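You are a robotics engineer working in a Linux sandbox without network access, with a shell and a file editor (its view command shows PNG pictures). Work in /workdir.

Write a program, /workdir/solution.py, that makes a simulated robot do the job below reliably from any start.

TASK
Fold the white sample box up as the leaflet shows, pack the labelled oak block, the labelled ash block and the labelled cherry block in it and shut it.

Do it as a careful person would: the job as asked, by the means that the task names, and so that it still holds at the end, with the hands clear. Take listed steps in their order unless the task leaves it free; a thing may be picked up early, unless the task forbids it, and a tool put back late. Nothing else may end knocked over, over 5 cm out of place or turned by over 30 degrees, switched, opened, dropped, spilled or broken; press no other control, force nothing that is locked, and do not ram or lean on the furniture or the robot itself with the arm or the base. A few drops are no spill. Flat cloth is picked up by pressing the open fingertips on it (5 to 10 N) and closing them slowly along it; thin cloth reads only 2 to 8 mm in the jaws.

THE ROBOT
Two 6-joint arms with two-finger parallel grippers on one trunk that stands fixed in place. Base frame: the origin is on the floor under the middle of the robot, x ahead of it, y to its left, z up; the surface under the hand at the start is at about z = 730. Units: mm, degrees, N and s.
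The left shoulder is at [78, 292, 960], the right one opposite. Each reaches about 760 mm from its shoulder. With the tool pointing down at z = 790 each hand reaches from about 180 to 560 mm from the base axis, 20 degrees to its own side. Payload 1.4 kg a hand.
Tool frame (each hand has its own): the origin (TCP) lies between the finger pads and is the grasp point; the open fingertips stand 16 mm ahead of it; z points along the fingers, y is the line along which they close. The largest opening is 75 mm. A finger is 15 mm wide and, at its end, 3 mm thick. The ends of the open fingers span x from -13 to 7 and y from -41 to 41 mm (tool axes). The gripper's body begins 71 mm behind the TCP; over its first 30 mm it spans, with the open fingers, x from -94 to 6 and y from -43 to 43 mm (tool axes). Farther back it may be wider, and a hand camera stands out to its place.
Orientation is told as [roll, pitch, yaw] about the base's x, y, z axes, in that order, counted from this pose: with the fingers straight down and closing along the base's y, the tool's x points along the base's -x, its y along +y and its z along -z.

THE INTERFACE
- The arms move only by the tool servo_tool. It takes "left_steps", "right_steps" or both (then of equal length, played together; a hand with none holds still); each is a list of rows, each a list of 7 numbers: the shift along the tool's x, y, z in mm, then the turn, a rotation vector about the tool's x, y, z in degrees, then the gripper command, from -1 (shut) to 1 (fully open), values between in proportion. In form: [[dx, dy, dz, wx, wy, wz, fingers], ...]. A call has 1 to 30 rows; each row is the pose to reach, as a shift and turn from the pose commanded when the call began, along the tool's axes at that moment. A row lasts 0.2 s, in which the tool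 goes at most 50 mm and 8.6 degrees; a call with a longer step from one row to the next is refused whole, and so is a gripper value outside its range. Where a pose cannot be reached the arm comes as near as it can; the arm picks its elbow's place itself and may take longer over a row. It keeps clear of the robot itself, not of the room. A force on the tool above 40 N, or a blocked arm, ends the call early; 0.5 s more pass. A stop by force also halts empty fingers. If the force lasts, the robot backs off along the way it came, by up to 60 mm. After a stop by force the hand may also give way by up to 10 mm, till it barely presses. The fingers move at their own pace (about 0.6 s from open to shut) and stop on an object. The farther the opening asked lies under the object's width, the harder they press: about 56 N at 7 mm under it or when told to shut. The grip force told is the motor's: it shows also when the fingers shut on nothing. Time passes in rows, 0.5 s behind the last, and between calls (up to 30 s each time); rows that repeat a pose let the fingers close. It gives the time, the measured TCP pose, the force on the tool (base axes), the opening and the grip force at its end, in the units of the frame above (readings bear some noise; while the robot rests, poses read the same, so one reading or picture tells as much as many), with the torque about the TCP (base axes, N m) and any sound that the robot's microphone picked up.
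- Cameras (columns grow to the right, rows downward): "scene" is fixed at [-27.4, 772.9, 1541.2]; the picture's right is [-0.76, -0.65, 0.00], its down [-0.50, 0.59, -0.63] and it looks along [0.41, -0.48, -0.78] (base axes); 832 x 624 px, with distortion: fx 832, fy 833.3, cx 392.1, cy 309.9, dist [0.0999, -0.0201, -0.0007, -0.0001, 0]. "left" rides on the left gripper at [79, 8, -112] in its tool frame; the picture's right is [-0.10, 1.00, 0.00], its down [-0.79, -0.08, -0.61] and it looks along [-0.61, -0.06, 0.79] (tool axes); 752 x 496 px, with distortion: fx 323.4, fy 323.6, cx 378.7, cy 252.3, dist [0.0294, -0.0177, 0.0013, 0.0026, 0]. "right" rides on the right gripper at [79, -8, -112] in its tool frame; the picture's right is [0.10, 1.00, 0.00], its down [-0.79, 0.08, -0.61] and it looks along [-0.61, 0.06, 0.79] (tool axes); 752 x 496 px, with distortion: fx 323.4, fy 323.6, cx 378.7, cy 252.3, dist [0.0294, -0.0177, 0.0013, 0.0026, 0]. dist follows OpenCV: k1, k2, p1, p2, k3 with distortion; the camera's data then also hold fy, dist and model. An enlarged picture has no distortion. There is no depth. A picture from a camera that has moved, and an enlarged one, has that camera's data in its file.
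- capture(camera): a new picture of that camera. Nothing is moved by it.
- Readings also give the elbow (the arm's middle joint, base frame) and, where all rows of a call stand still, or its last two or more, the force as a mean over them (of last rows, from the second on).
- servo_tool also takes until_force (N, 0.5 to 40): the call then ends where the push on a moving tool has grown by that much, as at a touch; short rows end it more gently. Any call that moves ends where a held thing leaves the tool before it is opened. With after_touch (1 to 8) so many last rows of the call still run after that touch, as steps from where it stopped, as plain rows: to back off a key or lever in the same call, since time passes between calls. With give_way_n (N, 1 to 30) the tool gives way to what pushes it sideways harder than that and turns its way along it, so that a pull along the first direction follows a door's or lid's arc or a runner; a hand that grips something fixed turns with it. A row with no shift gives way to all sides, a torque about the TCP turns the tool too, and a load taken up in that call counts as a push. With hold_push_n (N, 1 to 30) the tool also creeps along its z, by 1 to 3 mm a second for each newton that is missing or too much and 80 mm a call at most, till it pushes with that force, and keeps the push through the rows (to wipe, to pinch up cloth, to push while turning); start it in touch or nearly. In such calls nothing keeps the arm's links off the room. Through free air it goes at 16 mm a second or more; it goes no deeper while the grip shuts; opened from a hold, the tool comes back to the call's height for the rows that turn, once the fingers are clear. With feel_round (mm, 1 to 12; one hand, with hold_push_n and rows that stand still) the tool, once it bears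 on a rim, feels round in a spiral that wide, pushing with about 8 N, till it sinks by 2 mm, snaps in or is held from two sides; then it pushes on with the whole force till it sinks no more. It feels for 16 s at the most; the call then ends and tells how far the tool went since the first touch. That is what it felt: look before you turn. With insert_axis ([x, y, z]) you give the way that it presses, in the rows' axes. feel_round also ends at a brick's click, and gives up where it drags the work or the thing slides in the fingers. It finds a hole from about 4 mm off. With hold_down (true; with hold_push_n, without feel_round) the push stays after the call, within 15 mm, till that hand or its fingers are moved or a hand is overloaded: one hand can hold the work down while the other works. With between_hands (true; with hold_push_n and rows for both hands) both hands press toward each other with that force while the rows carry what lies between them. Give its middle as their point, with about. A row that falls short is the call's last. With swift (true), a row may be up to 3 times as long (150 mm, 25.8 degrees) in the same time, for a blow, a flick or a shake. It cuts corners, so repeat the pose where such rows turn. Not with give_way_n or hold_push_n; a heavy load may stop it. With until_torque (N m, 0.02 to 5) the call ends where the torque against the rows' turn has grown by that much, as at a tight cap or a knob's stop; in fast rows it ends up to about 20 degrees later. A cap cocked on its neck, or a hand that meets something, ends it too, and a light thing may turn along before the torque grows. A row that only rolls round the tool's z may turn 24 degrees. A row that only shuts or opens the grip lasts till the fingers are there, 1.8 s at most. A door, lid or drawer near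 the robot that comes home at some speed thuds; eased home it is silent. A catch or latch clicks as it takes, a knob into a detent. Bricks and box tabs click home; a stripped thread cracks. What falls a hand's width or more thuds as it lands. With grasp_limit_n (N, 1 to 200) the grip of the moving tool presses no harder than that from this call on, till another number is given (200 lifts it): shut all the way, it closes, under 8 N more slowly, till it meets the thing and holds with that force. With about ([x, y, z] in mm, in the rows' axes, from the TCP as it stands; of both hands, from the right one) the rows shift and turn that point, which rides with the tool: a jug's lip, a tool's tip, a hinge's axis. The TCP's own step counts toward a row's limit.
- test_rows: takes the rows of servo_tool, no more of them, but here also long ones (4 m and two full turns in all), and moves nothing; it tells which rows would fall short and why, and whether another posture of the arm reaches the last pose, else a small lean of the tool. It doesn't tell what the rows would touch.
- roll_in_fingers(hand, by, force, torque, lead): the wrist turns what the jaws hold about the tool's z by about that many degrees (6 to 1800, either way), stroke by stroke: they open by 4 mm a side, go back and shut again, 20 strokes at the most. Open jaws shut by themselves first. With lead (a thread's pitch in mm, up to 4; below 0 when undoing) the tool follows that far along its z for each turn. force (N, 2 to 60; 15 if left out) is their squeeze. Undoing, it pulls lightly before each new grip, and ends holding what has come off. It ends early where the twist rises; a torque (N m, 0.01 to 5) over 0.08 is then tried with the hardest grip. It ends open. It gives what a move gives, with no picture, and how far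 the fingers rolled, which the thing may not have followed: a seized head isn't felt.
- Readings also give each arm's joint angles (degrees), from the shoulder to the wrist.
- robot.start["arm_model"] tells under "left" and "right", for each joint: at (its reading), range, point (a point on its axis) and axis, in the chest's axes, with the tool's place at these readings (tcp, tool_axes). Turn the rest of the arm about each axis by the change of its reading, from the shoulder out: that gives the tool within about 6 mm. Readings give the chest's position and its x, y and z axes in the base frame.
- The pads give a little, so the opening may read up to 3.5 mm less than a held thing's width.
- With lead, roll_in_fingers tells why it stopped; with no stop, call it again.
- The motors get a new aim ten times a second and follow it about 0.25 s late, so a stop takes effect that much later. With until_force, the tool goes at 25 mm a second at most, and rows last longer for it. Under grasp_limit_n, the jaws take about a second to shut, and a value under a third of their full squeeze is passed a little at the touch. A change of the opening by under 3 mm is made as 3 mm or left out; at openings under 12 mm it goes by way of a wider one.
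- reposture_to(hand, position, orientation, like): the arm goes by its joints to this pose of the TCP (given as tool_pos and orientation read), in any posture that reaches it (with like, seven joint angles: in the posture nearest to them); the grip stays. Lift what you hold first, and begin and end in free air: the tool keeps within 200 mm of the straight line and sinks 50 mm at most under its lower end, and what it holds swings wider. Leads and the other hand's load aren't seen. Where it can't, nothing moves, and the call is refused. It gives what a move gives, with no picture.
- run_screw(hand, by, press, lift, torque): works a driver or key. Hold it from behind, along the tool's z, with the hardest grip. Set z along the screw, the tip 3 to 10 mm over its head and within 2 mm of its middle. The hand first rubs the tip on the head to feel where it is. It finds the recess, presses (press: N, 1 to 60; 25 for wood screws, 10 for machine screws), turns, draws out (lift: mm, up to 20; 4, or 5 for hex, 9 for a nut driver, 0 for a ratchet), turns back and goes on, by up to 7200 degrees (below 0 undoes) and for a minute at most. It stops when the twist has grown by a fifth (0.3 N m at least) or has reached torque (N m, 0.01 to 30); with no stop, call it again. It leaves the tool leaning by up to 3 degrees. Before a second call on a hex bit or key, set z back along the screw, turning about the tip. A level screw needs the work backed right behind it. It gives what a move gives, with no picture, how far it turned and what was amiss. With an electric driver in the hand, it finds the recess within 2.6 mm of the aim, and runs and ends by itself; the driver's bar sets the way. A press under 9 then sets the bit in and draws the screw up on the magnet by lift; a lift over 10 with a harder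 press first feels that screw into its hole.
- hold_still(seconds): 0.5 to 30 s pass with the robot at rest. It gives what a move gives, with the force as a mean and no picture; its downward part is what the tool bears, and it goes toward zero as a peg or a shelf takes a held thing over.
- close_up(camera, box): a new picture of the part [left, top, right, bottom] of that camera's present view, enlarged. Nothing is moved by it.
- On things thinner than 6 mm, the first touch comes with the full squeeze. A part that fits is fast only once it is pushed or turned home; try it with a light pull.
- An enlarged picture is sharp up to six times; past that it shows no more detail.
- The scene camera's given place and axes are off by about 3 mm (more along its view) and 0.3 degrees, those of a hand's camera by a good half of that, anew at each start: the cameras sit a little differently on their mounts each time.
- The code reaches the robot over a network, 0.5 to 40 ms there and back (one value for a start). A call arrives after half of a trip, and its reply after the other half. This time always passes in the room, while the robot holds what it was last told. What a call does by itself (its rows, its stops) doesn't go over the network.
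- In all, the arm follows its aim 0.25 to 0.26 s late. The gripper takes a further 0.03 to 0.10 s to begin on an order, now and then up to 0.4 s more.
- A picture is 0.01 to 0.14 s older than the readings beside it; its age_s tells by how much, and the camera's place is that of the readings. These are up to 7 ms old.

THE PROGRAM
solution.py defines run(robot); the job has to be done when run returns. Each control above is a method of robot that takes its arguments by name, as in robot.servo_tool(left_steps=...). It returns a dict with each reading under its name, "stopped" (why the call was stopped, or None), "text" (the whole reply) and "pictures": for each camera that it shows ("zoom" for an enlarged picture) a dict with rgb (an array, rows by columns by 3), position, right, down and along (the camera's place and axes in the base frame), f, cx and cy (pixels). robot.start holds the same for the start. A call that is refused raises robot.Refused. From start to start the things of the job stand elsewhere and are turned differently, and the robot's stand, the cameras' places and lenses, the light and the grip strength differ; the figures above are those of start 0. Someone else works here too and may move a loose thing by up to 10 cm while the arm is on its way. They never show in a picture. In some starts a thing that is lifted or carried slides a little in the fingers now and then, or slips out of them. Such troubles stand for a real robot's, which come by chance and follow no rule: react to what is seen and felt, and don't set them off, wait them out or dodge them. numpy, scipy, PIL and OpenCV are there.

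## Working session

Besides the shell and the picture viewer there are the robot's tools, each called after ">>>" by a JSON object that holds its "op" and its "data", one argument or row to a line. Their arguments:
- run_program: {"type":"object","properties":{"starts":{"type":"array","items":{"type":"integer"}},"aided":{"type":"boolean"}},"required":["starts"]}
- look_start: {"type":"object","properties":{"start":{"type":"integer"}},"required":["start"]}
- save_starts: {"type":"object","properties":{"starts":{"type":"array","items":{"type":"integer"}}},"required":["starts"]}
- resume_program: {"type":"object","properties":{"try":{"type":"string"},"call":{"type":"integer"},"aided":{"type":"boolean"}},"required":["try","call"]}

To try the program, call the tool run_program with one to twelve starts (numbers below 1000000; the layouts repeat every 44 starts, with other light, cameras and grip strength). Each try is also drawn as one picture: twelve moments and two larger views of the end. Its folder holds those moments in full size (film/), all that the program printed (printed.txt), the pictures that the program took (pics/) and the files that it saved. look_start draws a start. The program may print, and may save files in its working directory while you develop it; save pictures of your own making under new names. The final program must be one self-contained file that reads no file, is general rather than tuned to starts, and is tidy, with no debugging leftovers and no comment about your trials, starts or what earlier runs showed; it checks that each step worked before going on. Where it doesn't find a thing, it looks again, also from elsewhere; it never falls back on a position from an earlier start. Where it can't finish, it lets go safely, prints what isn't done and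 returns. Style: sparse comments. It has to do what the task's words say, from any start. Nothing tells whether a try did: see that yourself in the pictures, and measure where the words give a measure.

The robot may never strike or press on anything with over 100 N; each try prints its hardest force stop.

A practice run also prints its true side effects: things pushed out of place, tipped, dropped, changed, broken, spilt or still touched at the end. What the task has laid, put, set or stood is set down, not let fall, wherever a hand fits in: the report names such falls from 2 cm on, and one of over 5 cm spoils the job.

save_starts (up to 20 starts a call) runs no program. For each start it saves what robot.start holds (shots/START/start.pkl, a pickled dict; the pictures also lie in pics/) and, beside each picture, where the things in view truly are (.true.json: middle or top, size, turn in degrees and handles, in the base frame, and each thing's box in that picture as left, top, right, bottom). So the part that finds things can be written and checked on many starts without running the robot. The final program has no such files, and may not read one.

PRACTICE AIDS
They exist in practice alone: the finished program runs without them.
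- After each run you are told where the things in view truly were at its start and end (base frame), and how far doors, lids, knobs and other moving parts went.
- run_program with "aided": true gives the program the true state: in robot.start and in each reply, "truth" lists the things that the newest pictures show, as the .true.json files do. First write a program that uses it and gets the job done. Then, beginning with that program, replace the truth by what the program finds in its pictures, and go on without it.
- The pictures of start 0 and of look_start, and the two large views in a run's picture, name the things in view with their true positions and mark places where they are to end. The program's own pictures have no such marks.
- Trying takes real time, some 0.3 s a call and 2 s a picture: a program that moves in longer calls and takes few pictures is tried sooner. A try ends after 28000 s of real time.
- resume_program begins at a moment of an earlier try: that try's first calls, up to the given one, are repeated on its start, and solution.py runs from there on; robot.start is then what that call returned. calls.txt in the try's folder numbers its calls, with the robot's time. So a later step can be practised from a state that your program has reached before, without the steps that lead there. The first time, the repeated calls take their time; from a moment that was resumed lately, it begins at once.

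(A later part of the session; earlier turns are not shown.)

```bash
cd /workdir; cat src/fold.py
```

```text
# ---------------------------------------------------------------- folding

# name: the crease's middle, the way out, the flap's width, and how far along the crease a hand may work
FLAPS = {'side+': ((96.5, 0), (1, 0), 47.0, 60), 'side-': ((-96.5, 0), (-1, 0), 47.0, 60),
         'wing+': ((92.2, 230), (1, 0), 39.5, 30), 'wing-': ((-92.2, 230), (-1, 0), 39.5, 30),
         'tuck': ((0, 297.2), (0, 1), 39.1, 50),
         'front': ((0, -86.5), (0, -1), 99.5, 15), 'inner': ((0, -141.4), (0, -1), 44.6, 15)}


class Flap(Work):
    """Jaws across a crease whose flap lies on the table, the outer pad on the flap."""

    def __init__(self, cell, arm, name, shift, flip, lean, tilt):
        super().__init__(cell, arm, shift, flip, lean, tilt)
        crease, out, self.length, _ = FLAPS[name]
        self.name, self.out, self.lean, self.tilt = name, vec(*out, 0), lean, tilt
        self.axis = np.cross(UP, self.out)
        self.crease = vec(*crease, 0) + shift * self.axis
        self.R = leaning(np.degrees(np.arctan2(out[1], out[0])) + 90 * flip, lean)
        self.outer = np.sign(self.out @ self.R[:, 1])
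        self.cost = abs(lean) / 3 + abs(shift) / 25

    @classmethod
    def ways(cls, cell, name, leans=(0,), tilts=(0,), span=None):
        span = span or FLAPS[name][3]
        return [cls(cell, arm, name, shift, flip, lean, tilt) for arm in cell.arms.values()
                for shift in np.linspace(-span, span, 5 if span > 30 else 3) for flip in (1, -1) for lean in leans for tilt in tilts]

    def aim(self, reach, height, tilt, width, push=0.0, lift=0.0, finger=1):
        """The outer (or inner) fingertip `reach` beyond the crease, the tool leaning outward by `tilt`."""
        at = sole(self.lean) + vec(0, finger * self.outer * width / 2, 0)
        pose = placed(self.crease + self.out * reach + UP * height, rv(self.axis * tilt) @ self.R, at)
        return Aim(pose, UP * lift - self.out * push, at, width)

    def tip(self, finger=1):
        p = self.where(sole(self.lean) + vec(0, finger * self.outer * self.arm.read('opening') / 2, 0)) - self.crease
        return p @ self.out, p[2]

    def off_line(self, spots):
        return np.abs((spots - self.crease) @ self.axis)


class Pinch(Flap):
    """Squeezes the flap's edge against the inner finger's foothold and tips it up, so that it stays ajar."""
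    PRESS, WIDTH, WIDEST, TILT, SHARE = 19.5, 66.0, 75.0, 19.0, 0.85

    def __init__(self, *manner):
        super().__init__(*manner)
        self.ajar, self.level, self.wide = max(0, self.cell.angles[self.name]), 0.0, self.WIDTH + 8
        self.inset = min(self.WIDTH - self.length * cos(self.ajar), 42)

    def straddle(self, inset, tilt, width, press=0.0, share=1.0, opening=None):
        """The inner finger stands `inset` behind the crease and bears that share of the press."""
        aim = self.aim(-inset, CARD, -tilt, width, finger=-1)
        at = aim.at * (1, 2 * share - 1, 1)
        return pressing(aim._replace(at=at, opening=width if opening is None else opening), press)

    def flat(self, width, press, opening=None):
        return self.straddle(self.inset, self.level - np.degrees(CARD / width), width, press, self.SHARE, opening)

    def land(self):
        """Sets one fingertip on the card and the other on the table, and feels how level the jaws are."""
        self.touch(self.straddle(self.inset, -np.degrees(CARD / self.wide), self.wide, share=0.5), 12)
        self.level = np.degrees((self.tip()[1] - self.tip(-1)[1] + CARD) / self.wide)
        self.go(self.flat(self.wide, self.PRESS))

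    def outline(self):
        return [lifted(self.straddle(self.inset, 0, self.wide), 45), self.straddle(self.inset, -3, self.wide, self.PRESS),
                self.straddle(self.inset, self.TILT + 1, self.WIDTH - 5, self.PRESS)]

    def run(self):
        L, ajar, press = self.length, self.ajar, self.PRESS
        self.land()
        self.go(self.flat(self.WIDTH, press, 0), hold=9, grasp_limit_n=12.5)
        told(self, 'shut')  #D
        if self.arm.read('opening') > self.WIDEST:
            self.inset -= self.arm.read('opening') - self.WIDEST + 2
            self.go(self.flat(self.WIDEST - 2, 7, self.WIDEST - 3), hold=4)
            self.go(self.flat(self.WIDEST - 2, press, self.WIDEST - 3))
            told(self, 'slid')  #D
        held, foot, aims, tilt = self.arm.read('opening'), -self.tip(-1)[0], [], 0.0
        for angle in np.arange(ajar + 3, 90, 3):
            reach = held + L * (cos(angle) - cos(ajar)) + 1.5 * (sin(angle) - sin(ajar))
            height = L * sin(angle) - 1.5
            tilt = np.degrees(np.arctan2(height, reach) - np.arcsin(min(1, (L * sin(ajar) + 1.5) / np.hypot(reach, height))))
            aim = self.straddle(foot, self.level + tilt, reach * cos(tilt) + height * sin(tilt), press,
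                                min(1, self.SHARE + (angle - ajar) / 20), 0)
            # A crease sets only with time, and the edge may slip off before the end.
            aims += [aim._replace(force=aim.force - 3 * self.out * min(1, (tilt + 3) / 15))] * (4 if angle > 17 else 1)
            if tilt > self.TILT:
                break
        if held > L - 4:
            self.go(*aims, hold=7)
            told(self, 'top', True)  #D
            self.go(self.straddle(foot + 1, tilt, min(75, self.arm.read('opening') + 10), 8),
                    self.straddle(foot + 1, tilt / 2, self.wide - 2, 5))
        clear = self.straddle(foot + 1, 0, self.wide)
        self.go(pressing(clear, 3), lifted(clear, 6), lifted(self.straddle(foot - 8, 0, self.wide), 55))


class FrontPinch(Pinch):
    """The inner finger has to stand on the narrow wall top, or two creases share the bend and both spring back."""
    WIDTH, WIDEST, TILT = 54.0, 49.0, 33.0


class Nip(Pinch):
    """Shuts the jaws on a flap that is ajar: its edge stays on the outer pad while the hand rises with it."""
    PRESS, OVER, SLANT = 12.0, 110.0, 4.0

    def holding(self, angle, width, press=1.0):
        L, tilt = self.length, min(self.SLANT, 90 - angle)
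        edge = vec(L * cos(angle) + 1.5 * sin(angle), 1.5 + L * sin(angle) - 1.5 * cos(angle))
        aim = self.aim(*(edge - L * sin(self.ajar) * vec(sin(tilt), cos(tilt))), tilt - self.level, width or CARD)
        return pressing(aim._replace(at=aim.at * (1, 0, 1), opening=width), press)

    def outline(self):
        return super().outline()[:2] + [self.holding(self.OVER, 0)]

    def run(self):
        reach, angles = self.length * cos(self.ajar), np.arange(self.ajar, 90 - self.SLANT)
        widths = (self.length * sin(self.ajar) * cos(angles + self.SLANT) + CARD) / sin(angles + self.SLANT)
        self.land()
        self.go(self.flat(self.WIDTH, self.PRESS, self.WIDTH - 1), hold=2, grasp_limit_n=200)
        aims = [self.holding(self.ajar, width, 9) for width in np.linspace(61, reach, int((61 - reach) / 4) + 2)]
        for width in np.linspace(reach, 13, max(2, int((reach - 13) / 3.2) + 1))[1:]:
            angle = np.interp(-width, -widths, angles)
            aims += [self.holding(angle, width, np.interp(angle, (15, 40), (6, 2.5)))] * 2
        self.go(*aims, hold=1)
        self.go(*[self.holding(a, 0) for a in np.linspace(min(angle + 12, 90), 90, 6)], grasp_limit_n=50)
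        self.go(*[self.holding(a, 0) for a in np.linspace(90, self.OVER, 4)], hold=17)
        told(self, 'over', True)  #D
        loose = self.holding(85, 0, 0)._replace(opening=50.0)
        self.go(self.holding(85, 0, 0))
        self.go(loose, loose, lifted(loose, 45), grasp_limit_n=200)


class Hook(Flap):
    """Lays a flap that stands half upright almost flat on its panel, so that it springs back upright."""
    MOMENT, OVER = 200.0, 172.0  # N mm that a crease takes; degrees

    def behind(self, angle, moment=0.0):
        r = self.length - 16
        return self.aim(r * cos(angle) + 1.5 * sin(angle), 1.5 + r * sin(angle) - 1.5 * cos(angle), 5, 30,
                        moment / r * sin(angle), moment / r * cos(angle))

    def strain(self, spots):
        return self.off_line(spots) / 25

    def edge(self, gap):
        angle = self.cell.angles[self.name]
        return self.aim(self.length * cos(angle) + 18 * sin(self.tilt) + gap, self.length * sin(angle) - 18, self.tilt, 60)

    def outline(self):
        return [lifted(self.edge(12), 45), self.edge(12), self.behind(90, 200), self.behind(160, 300)]

    def run(self):
        ajar, over = self.cell.angles[self.name], self.OVER
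        self.stand(self.edge(12), 0)
        self.go(self.edge(0), *[self.behind(angle, self.MOMENT * np.clip((angle - ajar) / (ajar + 15), 0, 1))
                                for angle in np.linspace(max(70, ajar + 10), over - 15, 6)], self.behind(over, 1.4 * self.MOMENT))
        self.cell.wait(5)
        told(self, 'over', True)  #D
        self.go(*[self.behind(a, m) for a, m in zip(np.linspace(over, 80, 5)[1:], self.MOMENT * vec(0.5, 0.2, 0, 0))],
                self.aim(22, self.length - 16, 5, 30), self.aim(22, 75, 5, 30), step=15)


class Tilt(Wall):
    """Bends a side that stands half upright inward, as far as its ears allow."""
    OVER = 144.0

    def outline(self):
        return super().outline() + [self.aim(118), self.aim(self.OVER)]

    def run(self):
        self.take()
        self.go(*[pressing(self.aim(angle), 2) for angle in np.linspace(90, self.OVER, 10)[1:]], hold=2)
        self.cell.wait(5)
        told(self, 'over', True)  #D
        self.go(*map(self.aim, np.linspace(self.OVER, 96, 7)[1:]))
        self.leave()


def chain(front, top, inner, back=0.0):
    """Reach and height of the front wall's top and of a point `back` from the inner wall's edge, and that wall's slope."""
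    slopes = np.cumsum((front, top, inner))
    points = np.cumsum(vec(48.2, 6.7, 44.6 - back)[:, None] * np.c_[cos(slopes), sin(slopes)], 0) + (0, 1.5)
    return points[0], points[2] + 1.5 * vec(sin(slopes[2]), -cos(slopes[2])), slopes[2]


class Raise(Flap):
    """Hooks the front wall up by its far edge, stands it up, and then grasps as deep as the wall top to crease that."""

    def riding(self, front, top, inner, push=0.0, gap=0.0):
        _, edge, slope = chain(front, top, inner)
        tip = edge - np.clip(chain(*self.rest())[1][1], 6, 15) * vec(sin(self.tilt), cos(self.tilt))
        lift = np.clip(min(200, 12 * slope) - push * edge[1], 0, 200) / edge[0] * (push > 0)
        return self.aim(tip[0] + gap, max(tip[1], 0), self.tilt, 30, push, lift)

    def grasped(self, front, top, opening=0.0, load=0.0, depth=54.0):
        _, tip, slope = chain(front, top, 0, depth)
        return self.aim(*tip, 90 - slope, max(opening, 3), load * sin(front), load * cos(front))._replace(opening=opening)

    def strain(self, spots):
        return self.off_line(spots) / 25

    def rest(self):
        return vec(*(max(0, self.cell.angles[name]) for name in family('front')))

    def outline(self):
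        start = self.riding(*self.rest(), gap=11)
        return [lifted(start, 40), start, self.riding(22, 14, 26, 4), self.grasped(44, 18, 14), self.grasped(84, 6, 14, 4.5),
                pressing(self.grasped(20, 86), 8)]

    def run(self):
        rest = self.rest()
        start = self.riding(*rest, gap=11)
        press = 3.0 * (apply(start.pose, start.at)[2] < 2)
        (self.touch if press else self.stand)(start, 2 * press)
        self.go(pressing(self.riding(*rest), press, -2 * self.out), pressing(self.riding(*rest), press, -5.5 * self.out), step=4)
        told(self, 'edge')  #D
        way = (((0, 3, 8), 6), ((1, 6, 11), 6), ((5, 9, 16), 5.5), ((12, 12, 21), 4.5), ((22, 14, 25), 3.7), ((34, 14, 25), 3.2))
        self.go(*[self.riding(*np.maximum(rest, state), push) for state, push in way], step=8)
        told(self, 'up', True)  #D
        self.go(self.grasped(42, 26, 16, 4, 25), self.grasped(44, 18, 14, 4, 48), step=8, ease=True)
        self.arm.grip(0.0, hold=2, grasp_limit_n=50)
        told(self, 'grasp', True)  #D
        if self.arm.read('opening') < 1.2:
            raise Trouble('the front wall is not in the jaws')
        self.follow(*[self.grasped(*state, 0, 4, 46) for state in np.linspace((54, 15), (84, 6), 4)])
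        self.cell.wait(3)
        told(self, 'stood', True)  #D
        self.go(self.grasped(78, 8, 0, 3, 46))
        self.go(self.grasped(78, 8, 14, 2.5, 46), self.grasped(78, 8, 14, 2.5, 55), step=4, hold=1)
        self.arm.grip(0.0, hold=2)
        # A light grip lets the fingertips give way where they reach beyond the crease.
        self.go(self.grasped(70, 16), hold=3, grasp_limit_n=14)
        told(self, 'deep', True)  #D
        self.go(*[pressing(self.grasped(*state), press) for *state, press in np.linspace((60, 28, 3), (20, 86, 8), 9)], hold=14)
        told(self, 'bent', True)  #D
        self.go(pressing(self.grasped(32, 62), 3), self.grasped(44, 46))
        loose = self.grasped(44, 46)._replace(opening=30.0)
        self.go(loose, loose, loose._replace(pose=backed(loose.pose, 70)), grasp_limit_n=200)


class Roll(Flap):
    """The inner fingertip stands the front up and takes the inner wall over and down; then the jaws squeeze it home."""
    MOMENT = 220.0

    def behind(self, front, bend, off=0.0, load=1.0):
        top = min(0.8 * bend, 90)
        end, edge, slope = chain(front, top, bend - top)
        slope = max(slope, 95)
        bite = np.interp(slope, (100, 185, 215), (24, 21, 11))
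        tip = edge - bite * vec(cos(slope), sin(slope)) + (2 * max(sin(slope), 0), 0) + off * vec(sin(slope), -cos(slope))
        if front < 90:
            push, lift = load * self.MOMENT * tip[::-1] / (tip @ tip)
        else:
            push, lift = np.linalg.solve(vec(tip, tip - end)[:, ::-1], self.MOMENT * vec(1.2, np.interp(bend, (55, 80), (0.6, 1))))
        width = max(14, end[0] - tip[0] + np.interp(slope, (110, 150, 190, 212), (0, 24, 24, 12)))
        return self.aim(*tip, np.interp(slope, (130, 200), (self.tilt, 0)), width, push, lift, finger=-1)

    def strain(self, spots):
        return self.off_line(spots) / 12

    def rest(self):
        return self.cell.angles['front'], bend_of(self.cell.angles, 'inner')

    def squeeze(self, width, press=0.0, opening=None, tilt=0.0):
        return pressing(self.aim(1.5, 14, tilt, width), press)._replace(opening=width if opening is None else opening)

    def outline(self):
        start = self.behind(*self.rest(), 14, 0)
        return [lifted(start, 50), start, self.behind(70, 60), self.behind(90, 100), self.squeeze(40, 6), self.squeeze(10, 12)]

    def perform(self, hold, ridge):
        super().perform(hold)
        seated = 5 < self.arm.read('opening') < 11 and self.seat(ridge)
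        self.go(self.squeeze(10, 0, 0))
        self.go(self.squeeze(10, 0, 24 if seated else 75), hold=2, grasp_limit_n=200)
        told(self, 'open', True)  #D
        retreat(self.cell, self.arm, 70)

    def roll(self, front, bend):
        self.go(self.behind(front, bend, 14, 0), step=15, ease=True)
        self.arm.settle()
        self.go(self.behind(front, bend, 0, 0), step=8)
        upright = min(1.3 * bend + 22, 120)
        way = [*np.linspace((front + 6, bend + 10, 0.3), (88, upright, 1), 6), *[(90, a, 1) for a in range(66, 140, 12) if a > upright + 4]]
        self.follow(*[self.behind(front, bend, 0, load) for front, bend, load in way])
        told(self, 'rolled', True)  #D
        self.go(self.aim(-28, 22, 0, 34, 0, -8, finger=-1), self.squeeze(24, 6), self.squeeze(18, 2), step=4, grasp_limit_n=200)

    def run(self):
        self.roll(*self.rest())
        for tilt in (0, 0, -3, 3, -3, 0, -6, 4, -6, 0):
            self.go(self.squeeze(10, -2, 0, tilt), hold=6)
            told(self, 'hard')  #D
            if self.arm.read('opening') < 11:
                break
        self.go(self.squeeze(10, 2, 0))

    def seat(self, ridge):
        """The other hand presses on the wall top while the pads, under a light grip, drag the tabs into their slots."""
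        cell, presser = self.cell, Work(self.cell, self.cell.other(self.arm))
        cell.angles.update(LATCHED)
        presser.arm.opening = ridge.opening
        travel(cell, presser.arm, cell.box @ lifted(ridge, 30).pose)
        presser.sight()
        told(self, 'held', True)  #D
        presser.stand(ridge, -ridge.force[2])
        told(self, 'ridge', True); note('   presser', presser.where(ridge.at), presser.arm.read('force'))  #D
        self.go(self.squeeze(10, 2, 0), hold=6, grasp_limit_n=9)
        for press in (10, 14, 17, 20):
            if cell.heard.count('click') < 2:
                self.go(self.squeeze(10, press, 0), hold=4, step=2)
        told(self, 'down', True); note('   presser', presser.where(ridge.at), presser.arm.read('force'))  #D
        presser.step_off(ridge, 45)
        return cell.heard.count('click') > 1


class Reroll(Roll):
    """For an inner wall that has stuck half way home."""

    def outline(self):
        return [lifted(self.astride(), 55), self.astride(), self.squeeze(40, 6), self.squeeze(10, 12)]

    def astride(self):
        return self.aim(14, 14, 0, 66)

    def roll(self, front, bend):
        self.go(self.astride(), step=15, ease=True)
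        self.go(self.squeeze(40), self.squeeze(24, 4), self.squeeze(18, 2), step=4, grasp_limit_n=200)


def on_ridge():
    """Shut jaws whose ends lie across the wall top."""
    return Holds([Aim(placed((u, -82.5, 52), rv((0, tilt, 0)) @ leaning(heading, lean)), NONE, TIP, 0.0)
                  for u in (-72, -50, 50, 72) for heading in (-115, -90, -65, 65, 90, 115)
                  for lean in (-10, 0, 10) for tilt in range(-45, 46, 15)], 22.0, slice(-1, None), card_points(LATCHED, ['back']))


class Ear(Work):
    """Grasps an ear from above and turns it round the end of its side wall."""

    def __init__(self, cell, arm, name, flip, lean):
        super().__init__(cell, arm, flip, lean)
        # Where the fingers' broad side faces the crease, it comes up against the side wall.
        self.radius, self.over = (38.0, 154.0) if flip > 0 else (47.0, min(154.0, 148.0 + lean))
        self.name, self.cost = name, abs(lean) / 3 + (154 - self.over) / 3
        self.signs = np.sign(PANELS[name][3][0] + (0,))
        self.R = leaning(90 * flip * self.signs[1], lean)

    @classmethod
    def ways(cls, cell, name):
        return [cls(cell, arm, name, flip, lean) for arm in cell.arms.values() for flip in (1, -1) for lean in (0, -12, 12, 24)]

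    def aim(self, angle, opening):
        grasp = placed(self.signs * (96.5, 83.2 + self.radius, 0) + 25 * UP, self.R)
        turn = about(self.signs * (96.5, 83.2, 0), UP * angle * self.signs[0] * self.signs[1])
        return Aim(turn @ grasp, NONE, TIP, opening)

    def astride(self, height):
        splay = 40 * cos(self.cell.angles[PANELS[self.name][0]])
        return moved(T(p=(self.signs[0] * splay, 0, height)), self.aim(self.cell.angles[self.name], 46))

    def strain(self, spots):
        return 400 / np.linalg.norm(spots - self.signs * (96.5, 83.2, 0), axis=1)

    def outline(self):
        start = self.cell.angles[self.name]
        return [self.astride(45), self.astride(0)] + [self.aim(max(a, start), 3) for a in (50, 100, self.over)]

    def run(self):
        start = self.cell.angles[self.name]
        self.go(self.astride(32), ease=True)
        self.arm.settle()
        self.go(self.astride(0), step=12, ease=True)
        self.go(self.aim(start, 18))
        self.arm.grip(0.0, grasp_limit_n=35)
        told(self, 'grasp')  #D
        if self.arm.read('opening') < 1.2:
            raise Trouble('the ear is not in the jaws')
        self.go(*[self.aim(a, 0.0) for a in np.linspace(start, self.over, 12)[1:]], hold=22, turn=8)
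        told(self, 'over', True)  #D
        self.go(*[self.aim(a, 0.0) for a in np.linspace(self.over, 92, 5)[1:]], turn=8)
        self.go(self.aim(92, 24), self.aim(92, 24), lifted(self.aim(92, 24), 50), step=15)


BASE_SPOTS = [(u, v) for u in (-25, 0, 25) for v in (-45, 0, 45)]
BACK_SPOTS = [(u, v) for u in (-25, 0, 25) for v in (25, 50, 65)]
EAR_SPOTS = BASE_SPOTS + [(-60, -165), (0, -165), (60, -165), (-40, 170), (40, 170)]
LATCHED = {'front': 90.0, 'top': 88.0, 'inner': 92.0, 'front ear+': 90.0, 'front ear-': 90.0, 'side+': 90.0, 'side-': 90.0}


def bend(cell, name, stroke, goal, least):
    """Works at a crease till it rests at the goal, or till some strokes have gained nothing."""
    cell.failures.clear()
    while cell.angles[name] < goal and cell.failures.total() < (8 if cell.angles[name] < least else 2):
        before = cell.angles[name]
        stroke(cell, name)
        if cell.angles[name] < before + 1.5:
            cell.failures[cell.chosen] += 1
    if cell.angles[name] < least:
        raise Trouble('a flap keeps springing back')


def curling(cell, name):
    return Job(cell, (Pinch if cell.angles[name] < 11 else Nip).ways(cell, name), family(name))


def curl(cell, name):
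    perform(cell, curling(cell, name), [name])


def side_stroke(cell, name):
    if cell.angles[name] < 48:
        curl(cell, name)
    else:
        perform(cell, Job(cell, Tilt.ways(cell, name, range(-45, 46, 15)), family(name)), family(name))


def ear_stroke(cell, name):
    moving, sweep = [name, PANELS[name][0]], [{name: a} for a in (0, 60, 100, 150)]
    perform(cell, Job(cell, Ear.ways(cell, name), moving, sweep, standing_on(EAR_SPOTS, 12.0)), moving, 6.0)


def tuck_stroke(cell, name):
    if cell.angles[name] < 44:
        curl(cell, name)
    else:
        perform(cell, Job(cell, Hook.ways(cell, name, (0, -10, 10), (22, 8)), [name], [{name: a} for a in (60, 100, 150)],
                          standing_on(BASE_SPOTS, 18.0)), [name])


def fold_sides(cell):
    for name in sorted(('side+', 'side-'), key=lambda name: -curling(cell, name).rate(cell.box).score):
        bend(cell, name, side_stroke, 76, 68)


def fold_ears(cell):
    for name in ('back ear+', 'front ear+', 'back ear-', 'front ear-'):
        bend(cell, name, ear_stroke, 75, 62)


def square_sides(cell):
    for name in ('side+', 'side-'):
        if cell.angles[name] < 78:
            perform(cell, Job(cell, Wall.ways(cell, name, (-30, -15, 0, 15, 30)), family(name)), [name], 0.0)


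def raise_front(cell):
    def raising():
        return Job(cell, Raise.ways(cell, 'front', (0, -10, 10), (14,)), moving, [{'front': 35, 'top': 16, 'inner': 30}],
                   standing_on(BACK_SPOTS, 14.0))
    moving = family('front')
    cell.failures.clear()
    while cell.failures.total() < 6:
        if sum(cell.angles[name] for name in moving) < 10 + 4 * cell.failures.total():
            perform(cell, Both(Job(cell, FrontPinch.ways(cell, 'inner'), moving), raising()), ['inner'], 8.0)
        if perform(cell, raising(), ['front', 'inner']) and cell.angles['front'] > 18:
            return
        cell.failures[cell.chosen] += 1
    raise Trouble('the front wall keeps springing back')


def roll_front(cell):
    cell.failures.clear()
    cell.heard = ''
    for _ in range(6):
        if cell.angles['front'] < 15:
            raise_front(cell)
        stuck = cell.angles['front'] > 75
        if stuck:
            cell.angles.update(top=50.0, inner=110.0)
        else:
            square_sides(cell)
        works = (Reroll if stuck else Roll).ways(cell, 'front', (0, -10, 10, -20, 20), (0, 8), 40)
        perform(cell, Job(cell, works, family('front') + ['front ear+', 'front ear-'], [{'front': 85, 'top': 30, 'inner': 60}],
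                          standing_on(BACK_SPOTS, 16.0), on_ridge()), ['front', 'inner'])
        if abs(cell.angles['front'] - 90) < 7 and cell.heard.count('click') > 1:
            cell.angles.update(LATCHED)
            cell.locked.update(LATCHED)
            return
        cell.failures[cell.chosen] += 1
    raise Trouble('the tabs stay out of their slots')


def fold_lid_flaps(cell):
    """The wings are left splayed: they hold the lid shut by bearing on the side walls."""
    for name in ('wing+', 'wing-'):
        bend(cell, name, curl, 48, 40)
    bend(cell, 'tuck', tuck_stroke, 93, 86)
```

```bash
cd /workdir; cat src/place.py; cat src/main.py src/dbg.py
```

```text
# ---------------------------------------------------------------- placing and holding the box

Choice = namedtuple('Choice', 'score work holds')
HOLD_WIDTH, LONGEST_LEAD = 30.0, 102.0


class Work:
    """One way for one hand to do a job on the box. Its aims are in box axes."""
    cost = 0.0

    def __init__(self, cell, arm, *manner):
        self.cell, self.arm, self.fix, self.key = cell, arm, np.eye(4), (type(self), arm, *manner)

    def strain(self, spots):
        """What it costs to have the box held at these spots."""
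        return 0.0

    def perform(self, hold=None):
        """Runs the work; with a hold, the other hand presses the box down meanwhile."""
        cell, holder = self.cell, Work(self.cell, self.cell.other(self.arm))
        if hold is None:
            self.come()
            return self.run()
        bring_both(cell, self.arm, moved(cell.box, self.outline()[0]), moved(cell.box, lifted(hold, 25)))
        glance(cell, holder.arm)
        holder.touch(hold, -hold.force[2])
        holder.go(pressing(hold, -hold.force[2]))
        self.sight()
        self.arm.brace = holder.arm, moved(cell.box, pressing(hold, -hold.force[2]))
        self.run()
        self.arm.brace = None
        holder.step_off(hold, 30)

    def frame(self):
        return T(p=UP * self.arm.floor) @ self.cell.box @ self.fix

    def go(self, *aims, **options):
        self.arm.move(*[moved(self.frame(), aim) for aim in aims], **options)

    def row(self, aim):
        self.arm.opening = aim.opening
        return self.arm.row(moved(self.frame(), aim))

    def follow(self, *aims):
        self.arm.follow([moved(self.frame(), aim) for aim in aims], step=8)

    def come(self):
        bring(self.cell, self.arm, *[moved(self.cell.box, aim) for aim in self.outline()])
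        glance(self.cell, self.arm)

    def sight(self):
        """Corrects this hand's aims by what its camera sees while the other hand has the box."""
        box = self.cell.box
        with suppress(Trouble):
            glance(self.cell, self.arm)
        self.fix, self.cell.box = inv(box) @ self.cell.box, box

    def blame(self):
        """What it costs that this way, or ways like it, have failed."""
        return sum(6 * count * np.mean([a == b for a, b in zip(key, self.key)]) ** 3
                   for key, count in self.cell.failures.items() if key[:2] == self.key[:2])

    def stand(self, aim, press, sideways=NONE):
        self.go(lifted(aim, 8), step=15, ease=True)
        self.arm.settle()
        self.go(lifted(aim, 0), *(pressing(aim, n) for n in (2, 4, 8) if n < press), pressing(aim, press, sideways), step=3)

    def touch(self, aim, press=7.0):
        """Stands on the aim, and learns from what is felt how this arm's heights are off."""
        self.stand(aim, press)
        error = self.where(aim.at)[2] - apply(pressing(aim, press).pose, aim.at)[2]
        self.arm.floor = np.clip(self.arm.floor + np.clip(error, -6, 6), -9, 9)
        note('   touch', self.arm.hand, round(error, 1), round(self.arm.floor, 1))  #D

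    def step_off(self, aim, height):
        self.go(pressing(aim, 3), lifted(aim, 4), lifted(aim, height), step=15)

    def where(self, at):
        return apply(inv(self.frame()) @ self.arm.pose(), at)


def footholds(spots, opening, leans=(-15, 0, 15, 25, 35, 42)):
    return [Aim(placed((*spot, CARD), leaning(heading, lean), sole(lean)), NONE, sole(lean), opening)
            for spot in spots for heading in range(-180, 180, 15) for lean in leans]


def capped(margin):
    return np.minimum(margin, 25) + 0.05 * margin


class Holds:
    """The aims at which the other hand may press on the box while the work is at these points of its outline."""

    def __init__(self, aims, press, during=slice(None), card=None):
        self.aims, self.press, self.during, self.card = aims, press, during, card
        self.stack = stacked([pressing(aim, 1.0) for aim in aims])
        self.spots = np.array([apply(aim.pose, aim.at) for aim in aims])

    def reachable(self, cell, box, arm):
        aims = moved(box, self.stack._replace(force=self.stack.force * self.press))
        near = np.flatnonzero(arm.kin.inverse(aims.pose)[1] > 0)
        aims = Aim(*(column[near] for column in aims))
        press = self.press * np.minimum(1, LONGEST_LEAD / loaded(cell, arm, aims)[2])
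        margin, led, _ = loaded(cell, arm, aims._replace(force=aims.force * press[:, None] / self.press))
        cost = 5 * np.arccos(-aims.pose[:, 2, 2].clip(-1, 1)) + 0.5 * (self.press - press)
        good = np.flatnonzero(margin > 0)
        return near[good], margin[good], cost[good], press[good], balls(arm, aims.pose[good], aims.opening[good]), led[good]

    def best(self, reachable, work, own, ahead, card, ceiling, floor):
        index, margin, cost, press, centres, led = reachable
        best, own, ahead = (floor, None), own[self.during], ahead[self.during]
        if not len(index):
            return best
        margin = np.minimum(margin, between(centres, own) - 8)
        cost = cost + (work.strain(self.spots[index]) if self.card is None else 0)
        for i in np.argsort(cost - capped(margin))[:60]:
            if min(ceiling, capped(margin[i]) - cost[i]) <= best[0]:
                break
            m = min(margin[i], 2 * apart(centres[i:i + 1], card)[0],
                    between(np.array([led[i], centres[i]]), np.r_[own, ahead]).min() - 4)
            if min(ceiling, capped(m) - cost[i]) > best[0]:
                best = min(ceiling, capped(m) - cost[i]), self.aims[index[i]]._replace(force=-UP * press[i])
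        return best


def standing_on(spots, press):
    return Holds(footholds(spots, HOLD_WIDTH), press)


class Job:
    """The ways of doing one job, and what the other hand has to do meanwhile."""

    def __init__(self, cell, works, moving=(), sweep=(), *holds):
        self.cell, self.works, self.holds = cell, works, holds
        self.outlines = {arm: stacked([aim for work in works if work.arm is arm for aim in work.outline()])
                         for arm in {work.arm for work in works}}
        self.still = card_points(cell.angles, [name for name in PANELS if name not in moving])
        self.swept = np.concatenate([self.still] + [card_points({**cell.angles, **angles}, moving) for angles in sweep])

    def rate_works(self, box):
        rated = []
        for arm, outline in self.outlines.items():
            works = [work for work in self.works if work.arm is arm]
            aims = moved(box, outline)
            margin, led, lead = loaded(self.cell, arm, aims)
            centres = balls(arm, aims.pose, aims.opening)
            margin = np.minimum(margin, (125 - lead) / 2).reshape(len(works), -1).min(1)
            for work, m, own, ahead in zip(works, margin, np.split(centres, len(works)), np.split(led, len(works))):
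                if m > 0:
                    m = min(m, 3 * apart(own, apply(box, self.still)).min() + 10)
                rated.append((capped(m) - work.cost - work.blame(), work, own, ahead))
        return sorted(rated, key=lambda item: -item[0])

    def rate(self, box, only=None):
        best, reachable = Choice(-99.0, None, ()), {}
        for score, work, own, ahead in self.rate_works(box)[:16]:
            if score <= best.score or only not in (None, work):
                continue
            other, chosen = self.cell.other(work.arm), []
            for holds in self.holds:
                if (holds, other) not in reachable:
                    reachable[holds, other] = holds.reachable(self.cell, box, other)
                card = apply(box, self.swept if holds.card is None else holds.card)
                score, hold = holds.best(reachable[holds, other], work, own, ahead, card, score, best.score)
                if hold is None:
                    break
                chosen.append(hold)
            else:
                best = Choice(score, work, chosen)
        return best


class Both:
    """A job that is to be done where the next one has room too."""

    def __init__(self, first, second):
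        self.first, self.second = first, second

    def rate(self, box):
        choice = self.first.rate(box)
        return choice if choice.score < -10 else choice._replace(score=min(choice.score, self.second.rate(box).score))


def fits(cell, box, points):
    """By how much the box at that place clears the leaflet and the board, and stays on the table."""
    points = apply(box, points)
    margins = [outside(apply(inv(frame), points), low, high).min() for frame, low, high in cell.obstacles.values()]
    return min(margins + [apply(box, (0, 50, 0))[0] - cell.table_edge - 50])


def better_place(cell, job, least):
    """The nearest place for the box where the job has room to spare."""
    points = card_points(cell.angles, above=-9)[:-1:3]
    here = vec(*cell.box[:2, 3], yaw_of(cell.box))
    yaws = range(-36, 37, 9) if standing(cell) else here[2:]
    grid = np.array([(x, y, yaw) for x in range(330, 520, 15) for y in range(0, 300, 25) for yaw in yaws], float)
    grid = grid[np.argsort(np.linalg.norm((grid - here) * (1, 0.6, 2.2), axis=1))]
    best, tried = (least, None), []
    for place in grid:
        box = flat_pose(*place)
        margin = fits(cell, box, points)
        if margin < 12 or any(np.abs((place - p) / (16, 26, 10)).max() < 1 and s < -25 for p, s in tried):
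            continue
        if min(fits(cell, blend(cell.box, box, share), points) for share in (0.33, 0.67)) < min(6, fits(cell, cell.box, points) - 3):
            continue
        score = job.rate(box).score
        tried.append((place, score))
        score = min(score, 1.3 * margin)
        if score > best[0]:
            best = (score, box)
        if best[1] is not None and best[0] > 21 - len(tried) / 12 or len(tried) > 200:
            break
    note('   searched', len(tried), round(best[0]), best[1] is not None and (best[1][:2, 3], round(yaw_of(best[1]))))  #D
    return best[1]


def standing(cell):
    return [name for name in ('side+', 'side-') if cell.angles[name] > 50]


def best_on_way(cell, job, goal):
    """Of the job's ways, the one with most room while the box goes to the goal."""
    scores = {}
    for share in (0, 0.5, 1):
        for score, work, *_ in job.rate_works(blend(cell.box, goal, share)):
            scores[work] = min(score, scores.get(work, 99))
    return max(scores.items(), key=lambda item: item[1])


class Wall(Work):
    """Grasps a side wall from above, and leaves it as upright as it will stay."""

    def __init__(self, cell, arm, name, along, flip, lean):
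        super().__init__(cell, arm, along, flip, lean)
        self.name, self.side, self.cost = name, np.sign(PANELS[name][1][0]), abs(lean) / 8 + abs(along) / 20
        self.grasp = placed((self.side * 96.5, along, 26 if cell.locked else 19), leaning(90 * flip, lean), sole(lean))

    @classmethod
    def ways(cls, cell, name, leans):
        return [cls(cell, arm, name, along, flip, lean)
                for arm in cell.arms.values() for along in (-35, 0, 35) for flip in (1, -1) for lean in leans]

    def aim(self, angle=90.0, opening=1.0):
        return Aim(about(vec(self.side * 96.5, 0, 1.5), (0, self.side * (90 - angle), 0)) @ self.grasp, NONE, NONE, opening)

    def astride(self, height):
        splay = 47 * cos(self.cell.angles[self.name])
        opening = abs(splay) + (28 if self.cell.locked else 36)
        return moved(T(p=(self.side * splay / 2, 0, height)), self.aim(90, opening))

    def outline(self):
        return [self.astride(55), self.astride(0)]

    def take(self):
        self.go(self.astride(36), self.astride(0), step=15, ease=True)
        self.go(self.aim(90, 14), hold=1, grasp_limit_n=200)
        self.arm.grip(0.0, grasp_limit_n=45)
        told(self, 'wall')  #D
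        if self.arm.read('opening') > 8:
            raise Trouble('the jaws have not closed on the wall')

    def leave(self):
        angle = 90 if self.cell.locked else 96
        self.go(self.aim(angle), hold=1)
        self.go(self.aim(angle, 28), hold=1)
        self.go(lifted(self.aim(90, 28), 60), step=15)

    def run(self):
        self.take()
        self.leave()


def carry(cell, goal):
    """Takes the box by a standing side and slides it to the goal, or as far toward it as a hand can."""
    jobs = [Job(cell, Wall.ways(cell, name, (-30, -15, 0, 15, 30)), family(name)) for name in standing(cell)]
    for share in (1.0, 0.6, 0.3):
        end = blend(cell.box, goal, share)
        wall, score = max((best_on_way(cell, job, end) for job in jobs), key=lambda option: option[1])
        if score > 2:
            break
    else:
        return slide(cell, goal)
    note('  carry', wall.arm.hand, wall.name, wall.key[2:], round(score), share)  #D
    park(cell, cell.other(wall.arm))
    wall.come()
    wall.take()
    cell.box = end
    wall.go(wall.aim(), step=15, turn=4, ease=True)
    wall.arm.settle()
    wall.leave()


class Slide(Work):
    """Shifts the box under two fingertips, which can't turn it."""
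    PRESS = 8.0

    def __init__(self, cell, arm, hold):
        super().__init__(cell, arm)
        self.hold, self.cost = hold, 20 + 20 * hold.pose[2, 2]

    def outline(self):
        return [lifted(self.hold, 30), pressing(self.hold, self.PRESS)]


def slide(cell, goal):
    way = goal[:3, 3] - cell.box[:3, 3]
    end, holds = T(p=1.15 * way) @ cell.box, footholds([(0, 0), (0, 40), (0, -30)], 70, (0, 15, 25, 35))
    hand, score = best_on_way(cell, Job(cell, [Slide(cell, arm, hold) for arm in cell.arms.values() for hold in holds]), end)
    note('  slide', hand.arm.hand, round(score))  #D
    if score < -3:
        raise Trouble('the box is out of reach')
    park(cell, cell.other(hand.arm))
    hand.come()
    hand.stand(hand.hold, hand.PRESS)
    cell.box = end
    hand.go(pressing(hand.hold, hand.PRESS, 2.8 * way / max(np.linalg.norm(way), 6) @ end[:3, :3]), step=12, hold=1)
    hand.step_off(hand.hold, 60)
    cell.box = T(p=-0.15 * way) @ end


def let_go(cell):
    for arm in cell.arms.values():
        arm.brace, arm.laden = None, False
    for arm in sorted(cell.arms.values(), key=lambda arm: np.linalg.norm(arm.force)):
        if apply(arm.pose(), TIP)[2] < TABLE + 60 or apart(balls(arm, arm.pose()[None], arm.opening), cell.card()) < 5:
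            with suppress(Trouble):
                arm.move(Aim(arm.pose()))
            with suppress(Trouble):
                arm.grip(75.0, hold=1, grasp_limit_n=200)
            with suppress(Trouble):
                retreat(cell, arm, 70)


def attempt(cell, action, *worked):
    """Whether the action ran through; lets go if not, and looks at what has come of it."""
    try:
        action()
        through = True
    except Trouble as trouble:
        note('TROUBLE', trouble); peek(cell)  #D
        let_go(cell)
        through = False
    check(cell, *worked)
    return through


def arrange(cell, job, least=8.0):
    """How to do the job; the box is slid elsewhere first if the arms have too little room."""
    for _ in range(5):
        choice = job.rate(cell.box)
        goal = None if choice.score >= least else better_place(cell, job, choice.score + 3)
        if goal is None:
            break
        attempt(cell, lambda: (carry if standing(cell) else slide)(cell, goal), *standing(cell))
        least -= 1.5
    else:
        choice = job.rate(cell.box)
    if choice.score < -4 - 6 * cell.failures.total():
        raise Trouble('the arms have no room at the box')
    cell.chosen = choice.work.key
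    tell(cell, choice)  #D
    return choice


def perform(cell, job, worked, least=4.0):
    checkpoint(cell)  #D
    _, work, holds = arrange(cell, job, least)
    return attempt(cell, lambda: work.perform(*holds), *worked)

# ---------------------------------------------------------------- the job

STEPS = [('finding the things', survey), ('folding the sides up', fold_sides), ('folding the ears in', fold_ears),
         ('raising the front wall', raise_front), ('locking the front wall', roll_front),
         ("folding the lid's flaps", fold_lid_flaps), ('packing the blocks', pack), ('shutting the lid', shut)]


def run(robot):
    cell, steps = Cell(robot), list(STEPS)  #F
    cell, steps = begin(robot, list(STEPS))  #D
    try:
        while steps:
            stage(cell, steps)  #D
            steps[0][1](cell)
            steps.pop(0)
        print('The box is folded, packed and shut.')
    except (Trouble, robot.Refused) as trouble:
        print('Not done: %s (%s).' % (', '.join(name for name, _ in steps), trouble))
        let_go(cell)
    for arm in cell.arms.values():
        with suppress(Trouble):
            park(cell, arm)
    finish(cell)  #D

# ---------------------------------------------------------------- dev harness
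import pickle, os, time, traceback, resource
np.set_printoptions(suppress=True,linewidth=170,precision=1)
TN={'front wall':'front','wall top':'top','inner wall':'inner','back wall':'back','lid':'lid','lid flap':'tuck'}
for w,t in(('left','-'),('right','+')): TN.update({w+' side':'side'+t,w+' front ear':'front ear'+t,w+' back ear':'back ear'+t,w+' lid wing':'wing'+t})
short=lambda n:n.replace('front ear','fe').replace('back ear','be')
class Spy:
    def __init__(s,robot):
        s.r=robot; s.start=robot.start; s.Refused=robot.Refused; s.log=[]; s.n=0; s.pic=0; s.ang={}; s.said={}; s.box=None; s.pic0=0; s.blocks={}; s.t=0; s.aided='truth' in robot.start; s.ck={}; s.step=0
    def __getattr__(s,name):
        def call(**kw):
            r=getattr(s.r,name)(**kw); s.n+=1; s.t=r.get('time',s.t); s.pic+=bool(r.get('pictures'))
            if r.get('pictures'):
                for t in r.get('truth') or []:
                    n=t['name'].replace('white sample box ','')
                    if n in TN: s.ang[TN[n]]=t['now']
                    if n=='white sample box': s.box=t
                    if 'block' in n: s.blocks[n[9:-6]]=t
            d={k:v for k,v in r.items() if k not in('pictures','text')}; d['kind']=name+' '+kw.get('camera',''); d['n']=s.n; d['pic']=s.pic
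            d['arms']={h:{k:np.copy(v) for k,v in vars(a).items() if k in('offset','bias','opening','sent','q','side','torque','force')} for h,a in s.cell.arms.items()}
            d['box']=s.cell.box.copy(); d['angles']=dict(s.cell.angles); d['mount']={k:v.copy() for k,v in s.cell.mount_errors.items()}; s.log.append(d)
            if r.get('stopped') or r.get('heard'): note('  !!',(r.get('stopped') or '')[:75],r.get('heard') or '')
            m=re.search(r'.{0,60}(would meet|short by).{0,110}',r.get('text') or '')
            if m: note('  !!',m[0])
            return r
        return call
SPY=None; LOG=open('log.txt','w'); T0=time.time()
def note(*a): print(SPY.n if SPY else 0,*a,file=LOG,flush=True)
def changes():
    new={n:round(v) for n,v in SPY.ang.items() if abs(v-SPY.said.get(n,0))>1.6}; SPY.said.update(new); b=SPY.box
    bb=b and (*map(round,b['centre'][:2]),round(b['yaw']),b['tilt']); old=SPY.said.get(0,(0,0,0,0)); ch=bb and np.abs(np.subtract(bb,old)).max()>1
    if ch: SPY.said[0]=bb
    return ' '.join(f'{short(n)}={v}' for n,v in new.items())+(' box%s'%(bb,) if ch else '')
def peek(c,cam='scene'):
    c.zoom() if cam=='scene' else c.robot.capture(camera=cam); note('   peek p%d'%SPY.pic,changes())
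def told(w,tag,pic=False):
    if pic and SPY.aided: w.cell.zoom() if pic=='scene' else w.cell.robot.capture(camera=w.arm.hand)
    note('  ',tag,'g',w.arm.read('opening'),w.arm.read('grasp_force'),*([np.round(w.tip(),1),np.round(w.tip(-1),1)] if hasattr(w,'tip') else []),('p%d '%SPY.pic+changes()) if pic and SPY.aided else '')
def boxerr(c):
    b=SPY.box
    return np.r_[c.box[:2,3]-b['centre'][:2],yaw_of(c.box)-b['yaw']] if b else np.r_[c.box[:2,3],yaw_of(c.box)]
def report(c,views,worked,doubts):
    f,sh=support(c,views); tb=lambda n:bend_of(SPY.ang,n) if n in SPY.ang and (n!='inner' or 'top' in SPY.ang) else None
    bad=' '.join(f'{short(n)}:{bend_of(c.angles,n):.0f}/{tb(n):.0f}' for n in CREASES if n!='top' and tb(n) is not None and abs(bend_of(c.angles,n)-tb(n))>5)
    note(f'check p{SPY.pic} t{SPY.t:.0f} sup {f:.0f} {sh:.2f} err',boxerr(c),' '.join(f'{short(n)}~{bend_of(c.angles,n):.1f}+-{doubts[n]:.1f}' for n in worked),'|',changes(),'BAD '+bad if bad else '')
def glanced(c,views,last):
    D=inv(last)@c.box; note('  glance p%d'%SPY.pic,np.r_[D[:2,3],yaw_of(D)],'sup %.0f %.2f'%support(c,views[:1]))
def calibrated(c,views,frame,score):
    note('calibrated',[v.name[0] for v in views].count('l'),[v.name[0] for v in views].count('r'),'err',boxerr(c),'leaflet',frame[:2,3],round(score),'slip',np.round(np.std([v.slip for v in views if v.arm],0),2).tolist(),'min share %.2f'%min(support(c,[v])[1] for v in views))
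    for h,a in c.arms.items(): note('  ',h,a.offset,c.mount_errors[h])
def spotted(c,view,blocks):
    def e(b):
        t=min(SPY.blocks.items(),key=lambda t:np.linalg.norm(b.pose[:2,3]-t[1]['centre'][:2]),default=None)
        return (t[0],b.pose[:3,3]-t[1]['centre'],round(wrap(yaw_of(b.pose)-t[1]['yaw']))) if t else (b.pose[:3,3],round(yaw_of(b.pose)))
    note('  blocks p%d'%SPY.pic,*[x for b in blocks for x in (b.name,*e(b),'m%.0f'%b.misfit,';')])
def tell(c,ch):
    w=ch.work; note('DO',type(w).__name__,getattr(w,'name',''),w.arm.hand,[float(x) for x in w.key[2:]],'score',round(ch.score),*[x for h in ch.holds for x in ('hold',apply(h.pose,h.at)[:2],h.pose[:3,2],h.force[2].round())],'at',np.r_[c.box[:2,3],yaw_of(c.box)].round())
def checkpoint(c):
    SPY.ck[SPY.n]=pickle.dumps(dict(cell={k:v for k,v in vars(c).items() if k not in('robot','arms','failures','chosen')},arms={h:{k:v for k,v in vars(a).items() if k not in('cell','kin','brace')} for h,a in c.arms.items()},step=SPY.step,pic=SPY.pic))
    note('-- ck')
    if LIMIT and SPY.n>LIMIT: raise KeyError('limit')
def stage(c,steps):
    SPY.step=len(STEPS)-STEPS.index(steps[0]); note('==',steps[0][0],'t%.0f'%SPY.t,'cpu%.0f wall%.0f'%(time.process_time(),time.time()-T0)); checkpoint(c)
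def begin(robot,steps):
    global SPY
    SPY=Spy(robot)
    if RESUME:
        old=pickle.load(open(f'/workdir/runs/{RESUME[0]}/ck.pkl','rb')); SPY.start=old['start']; SPY.n=RESUME[1]; SPY.ck={k:v for k,v in old['ck'].items() if k<=SPY.n}; st=pickle.loads(old['ck'][SPY.n])
    c=SPY.cell=Cell(SPY)
    if RESUME:
        vars(c).update(st['cell']); steps=steps[RESUME[2] if len(RESUME)>2 else -st['step']:]
        for h,a in c.arms.items(): vars(a).update(st['arms'][h])
    if STOP: steps=steps[:len(steps)-(len(STEPS)-STOP)]
    return c,steps
def finish(c):
    peek(c); note('END t%.0f cpu%.0f wall%.0f mem%d'%(SPY.t,time.process_time(),time.time()-T0,resource.getrusage(0).ru_maxrss/1000))
_run=run
def run(robot):
    try: _run(robot)
    except Exception: note(traceback.format_exc()); print(traceback.format_exc()[-600:])
    finally:
        pickle.dump(SPY.log,open('log.pkl','wb')); pickle.dump(dict(start=SPY.start,ck=SPY.ck),open('ck.pkl','wb'))
RESUME=None; STOP=0; LIMIT=0
```

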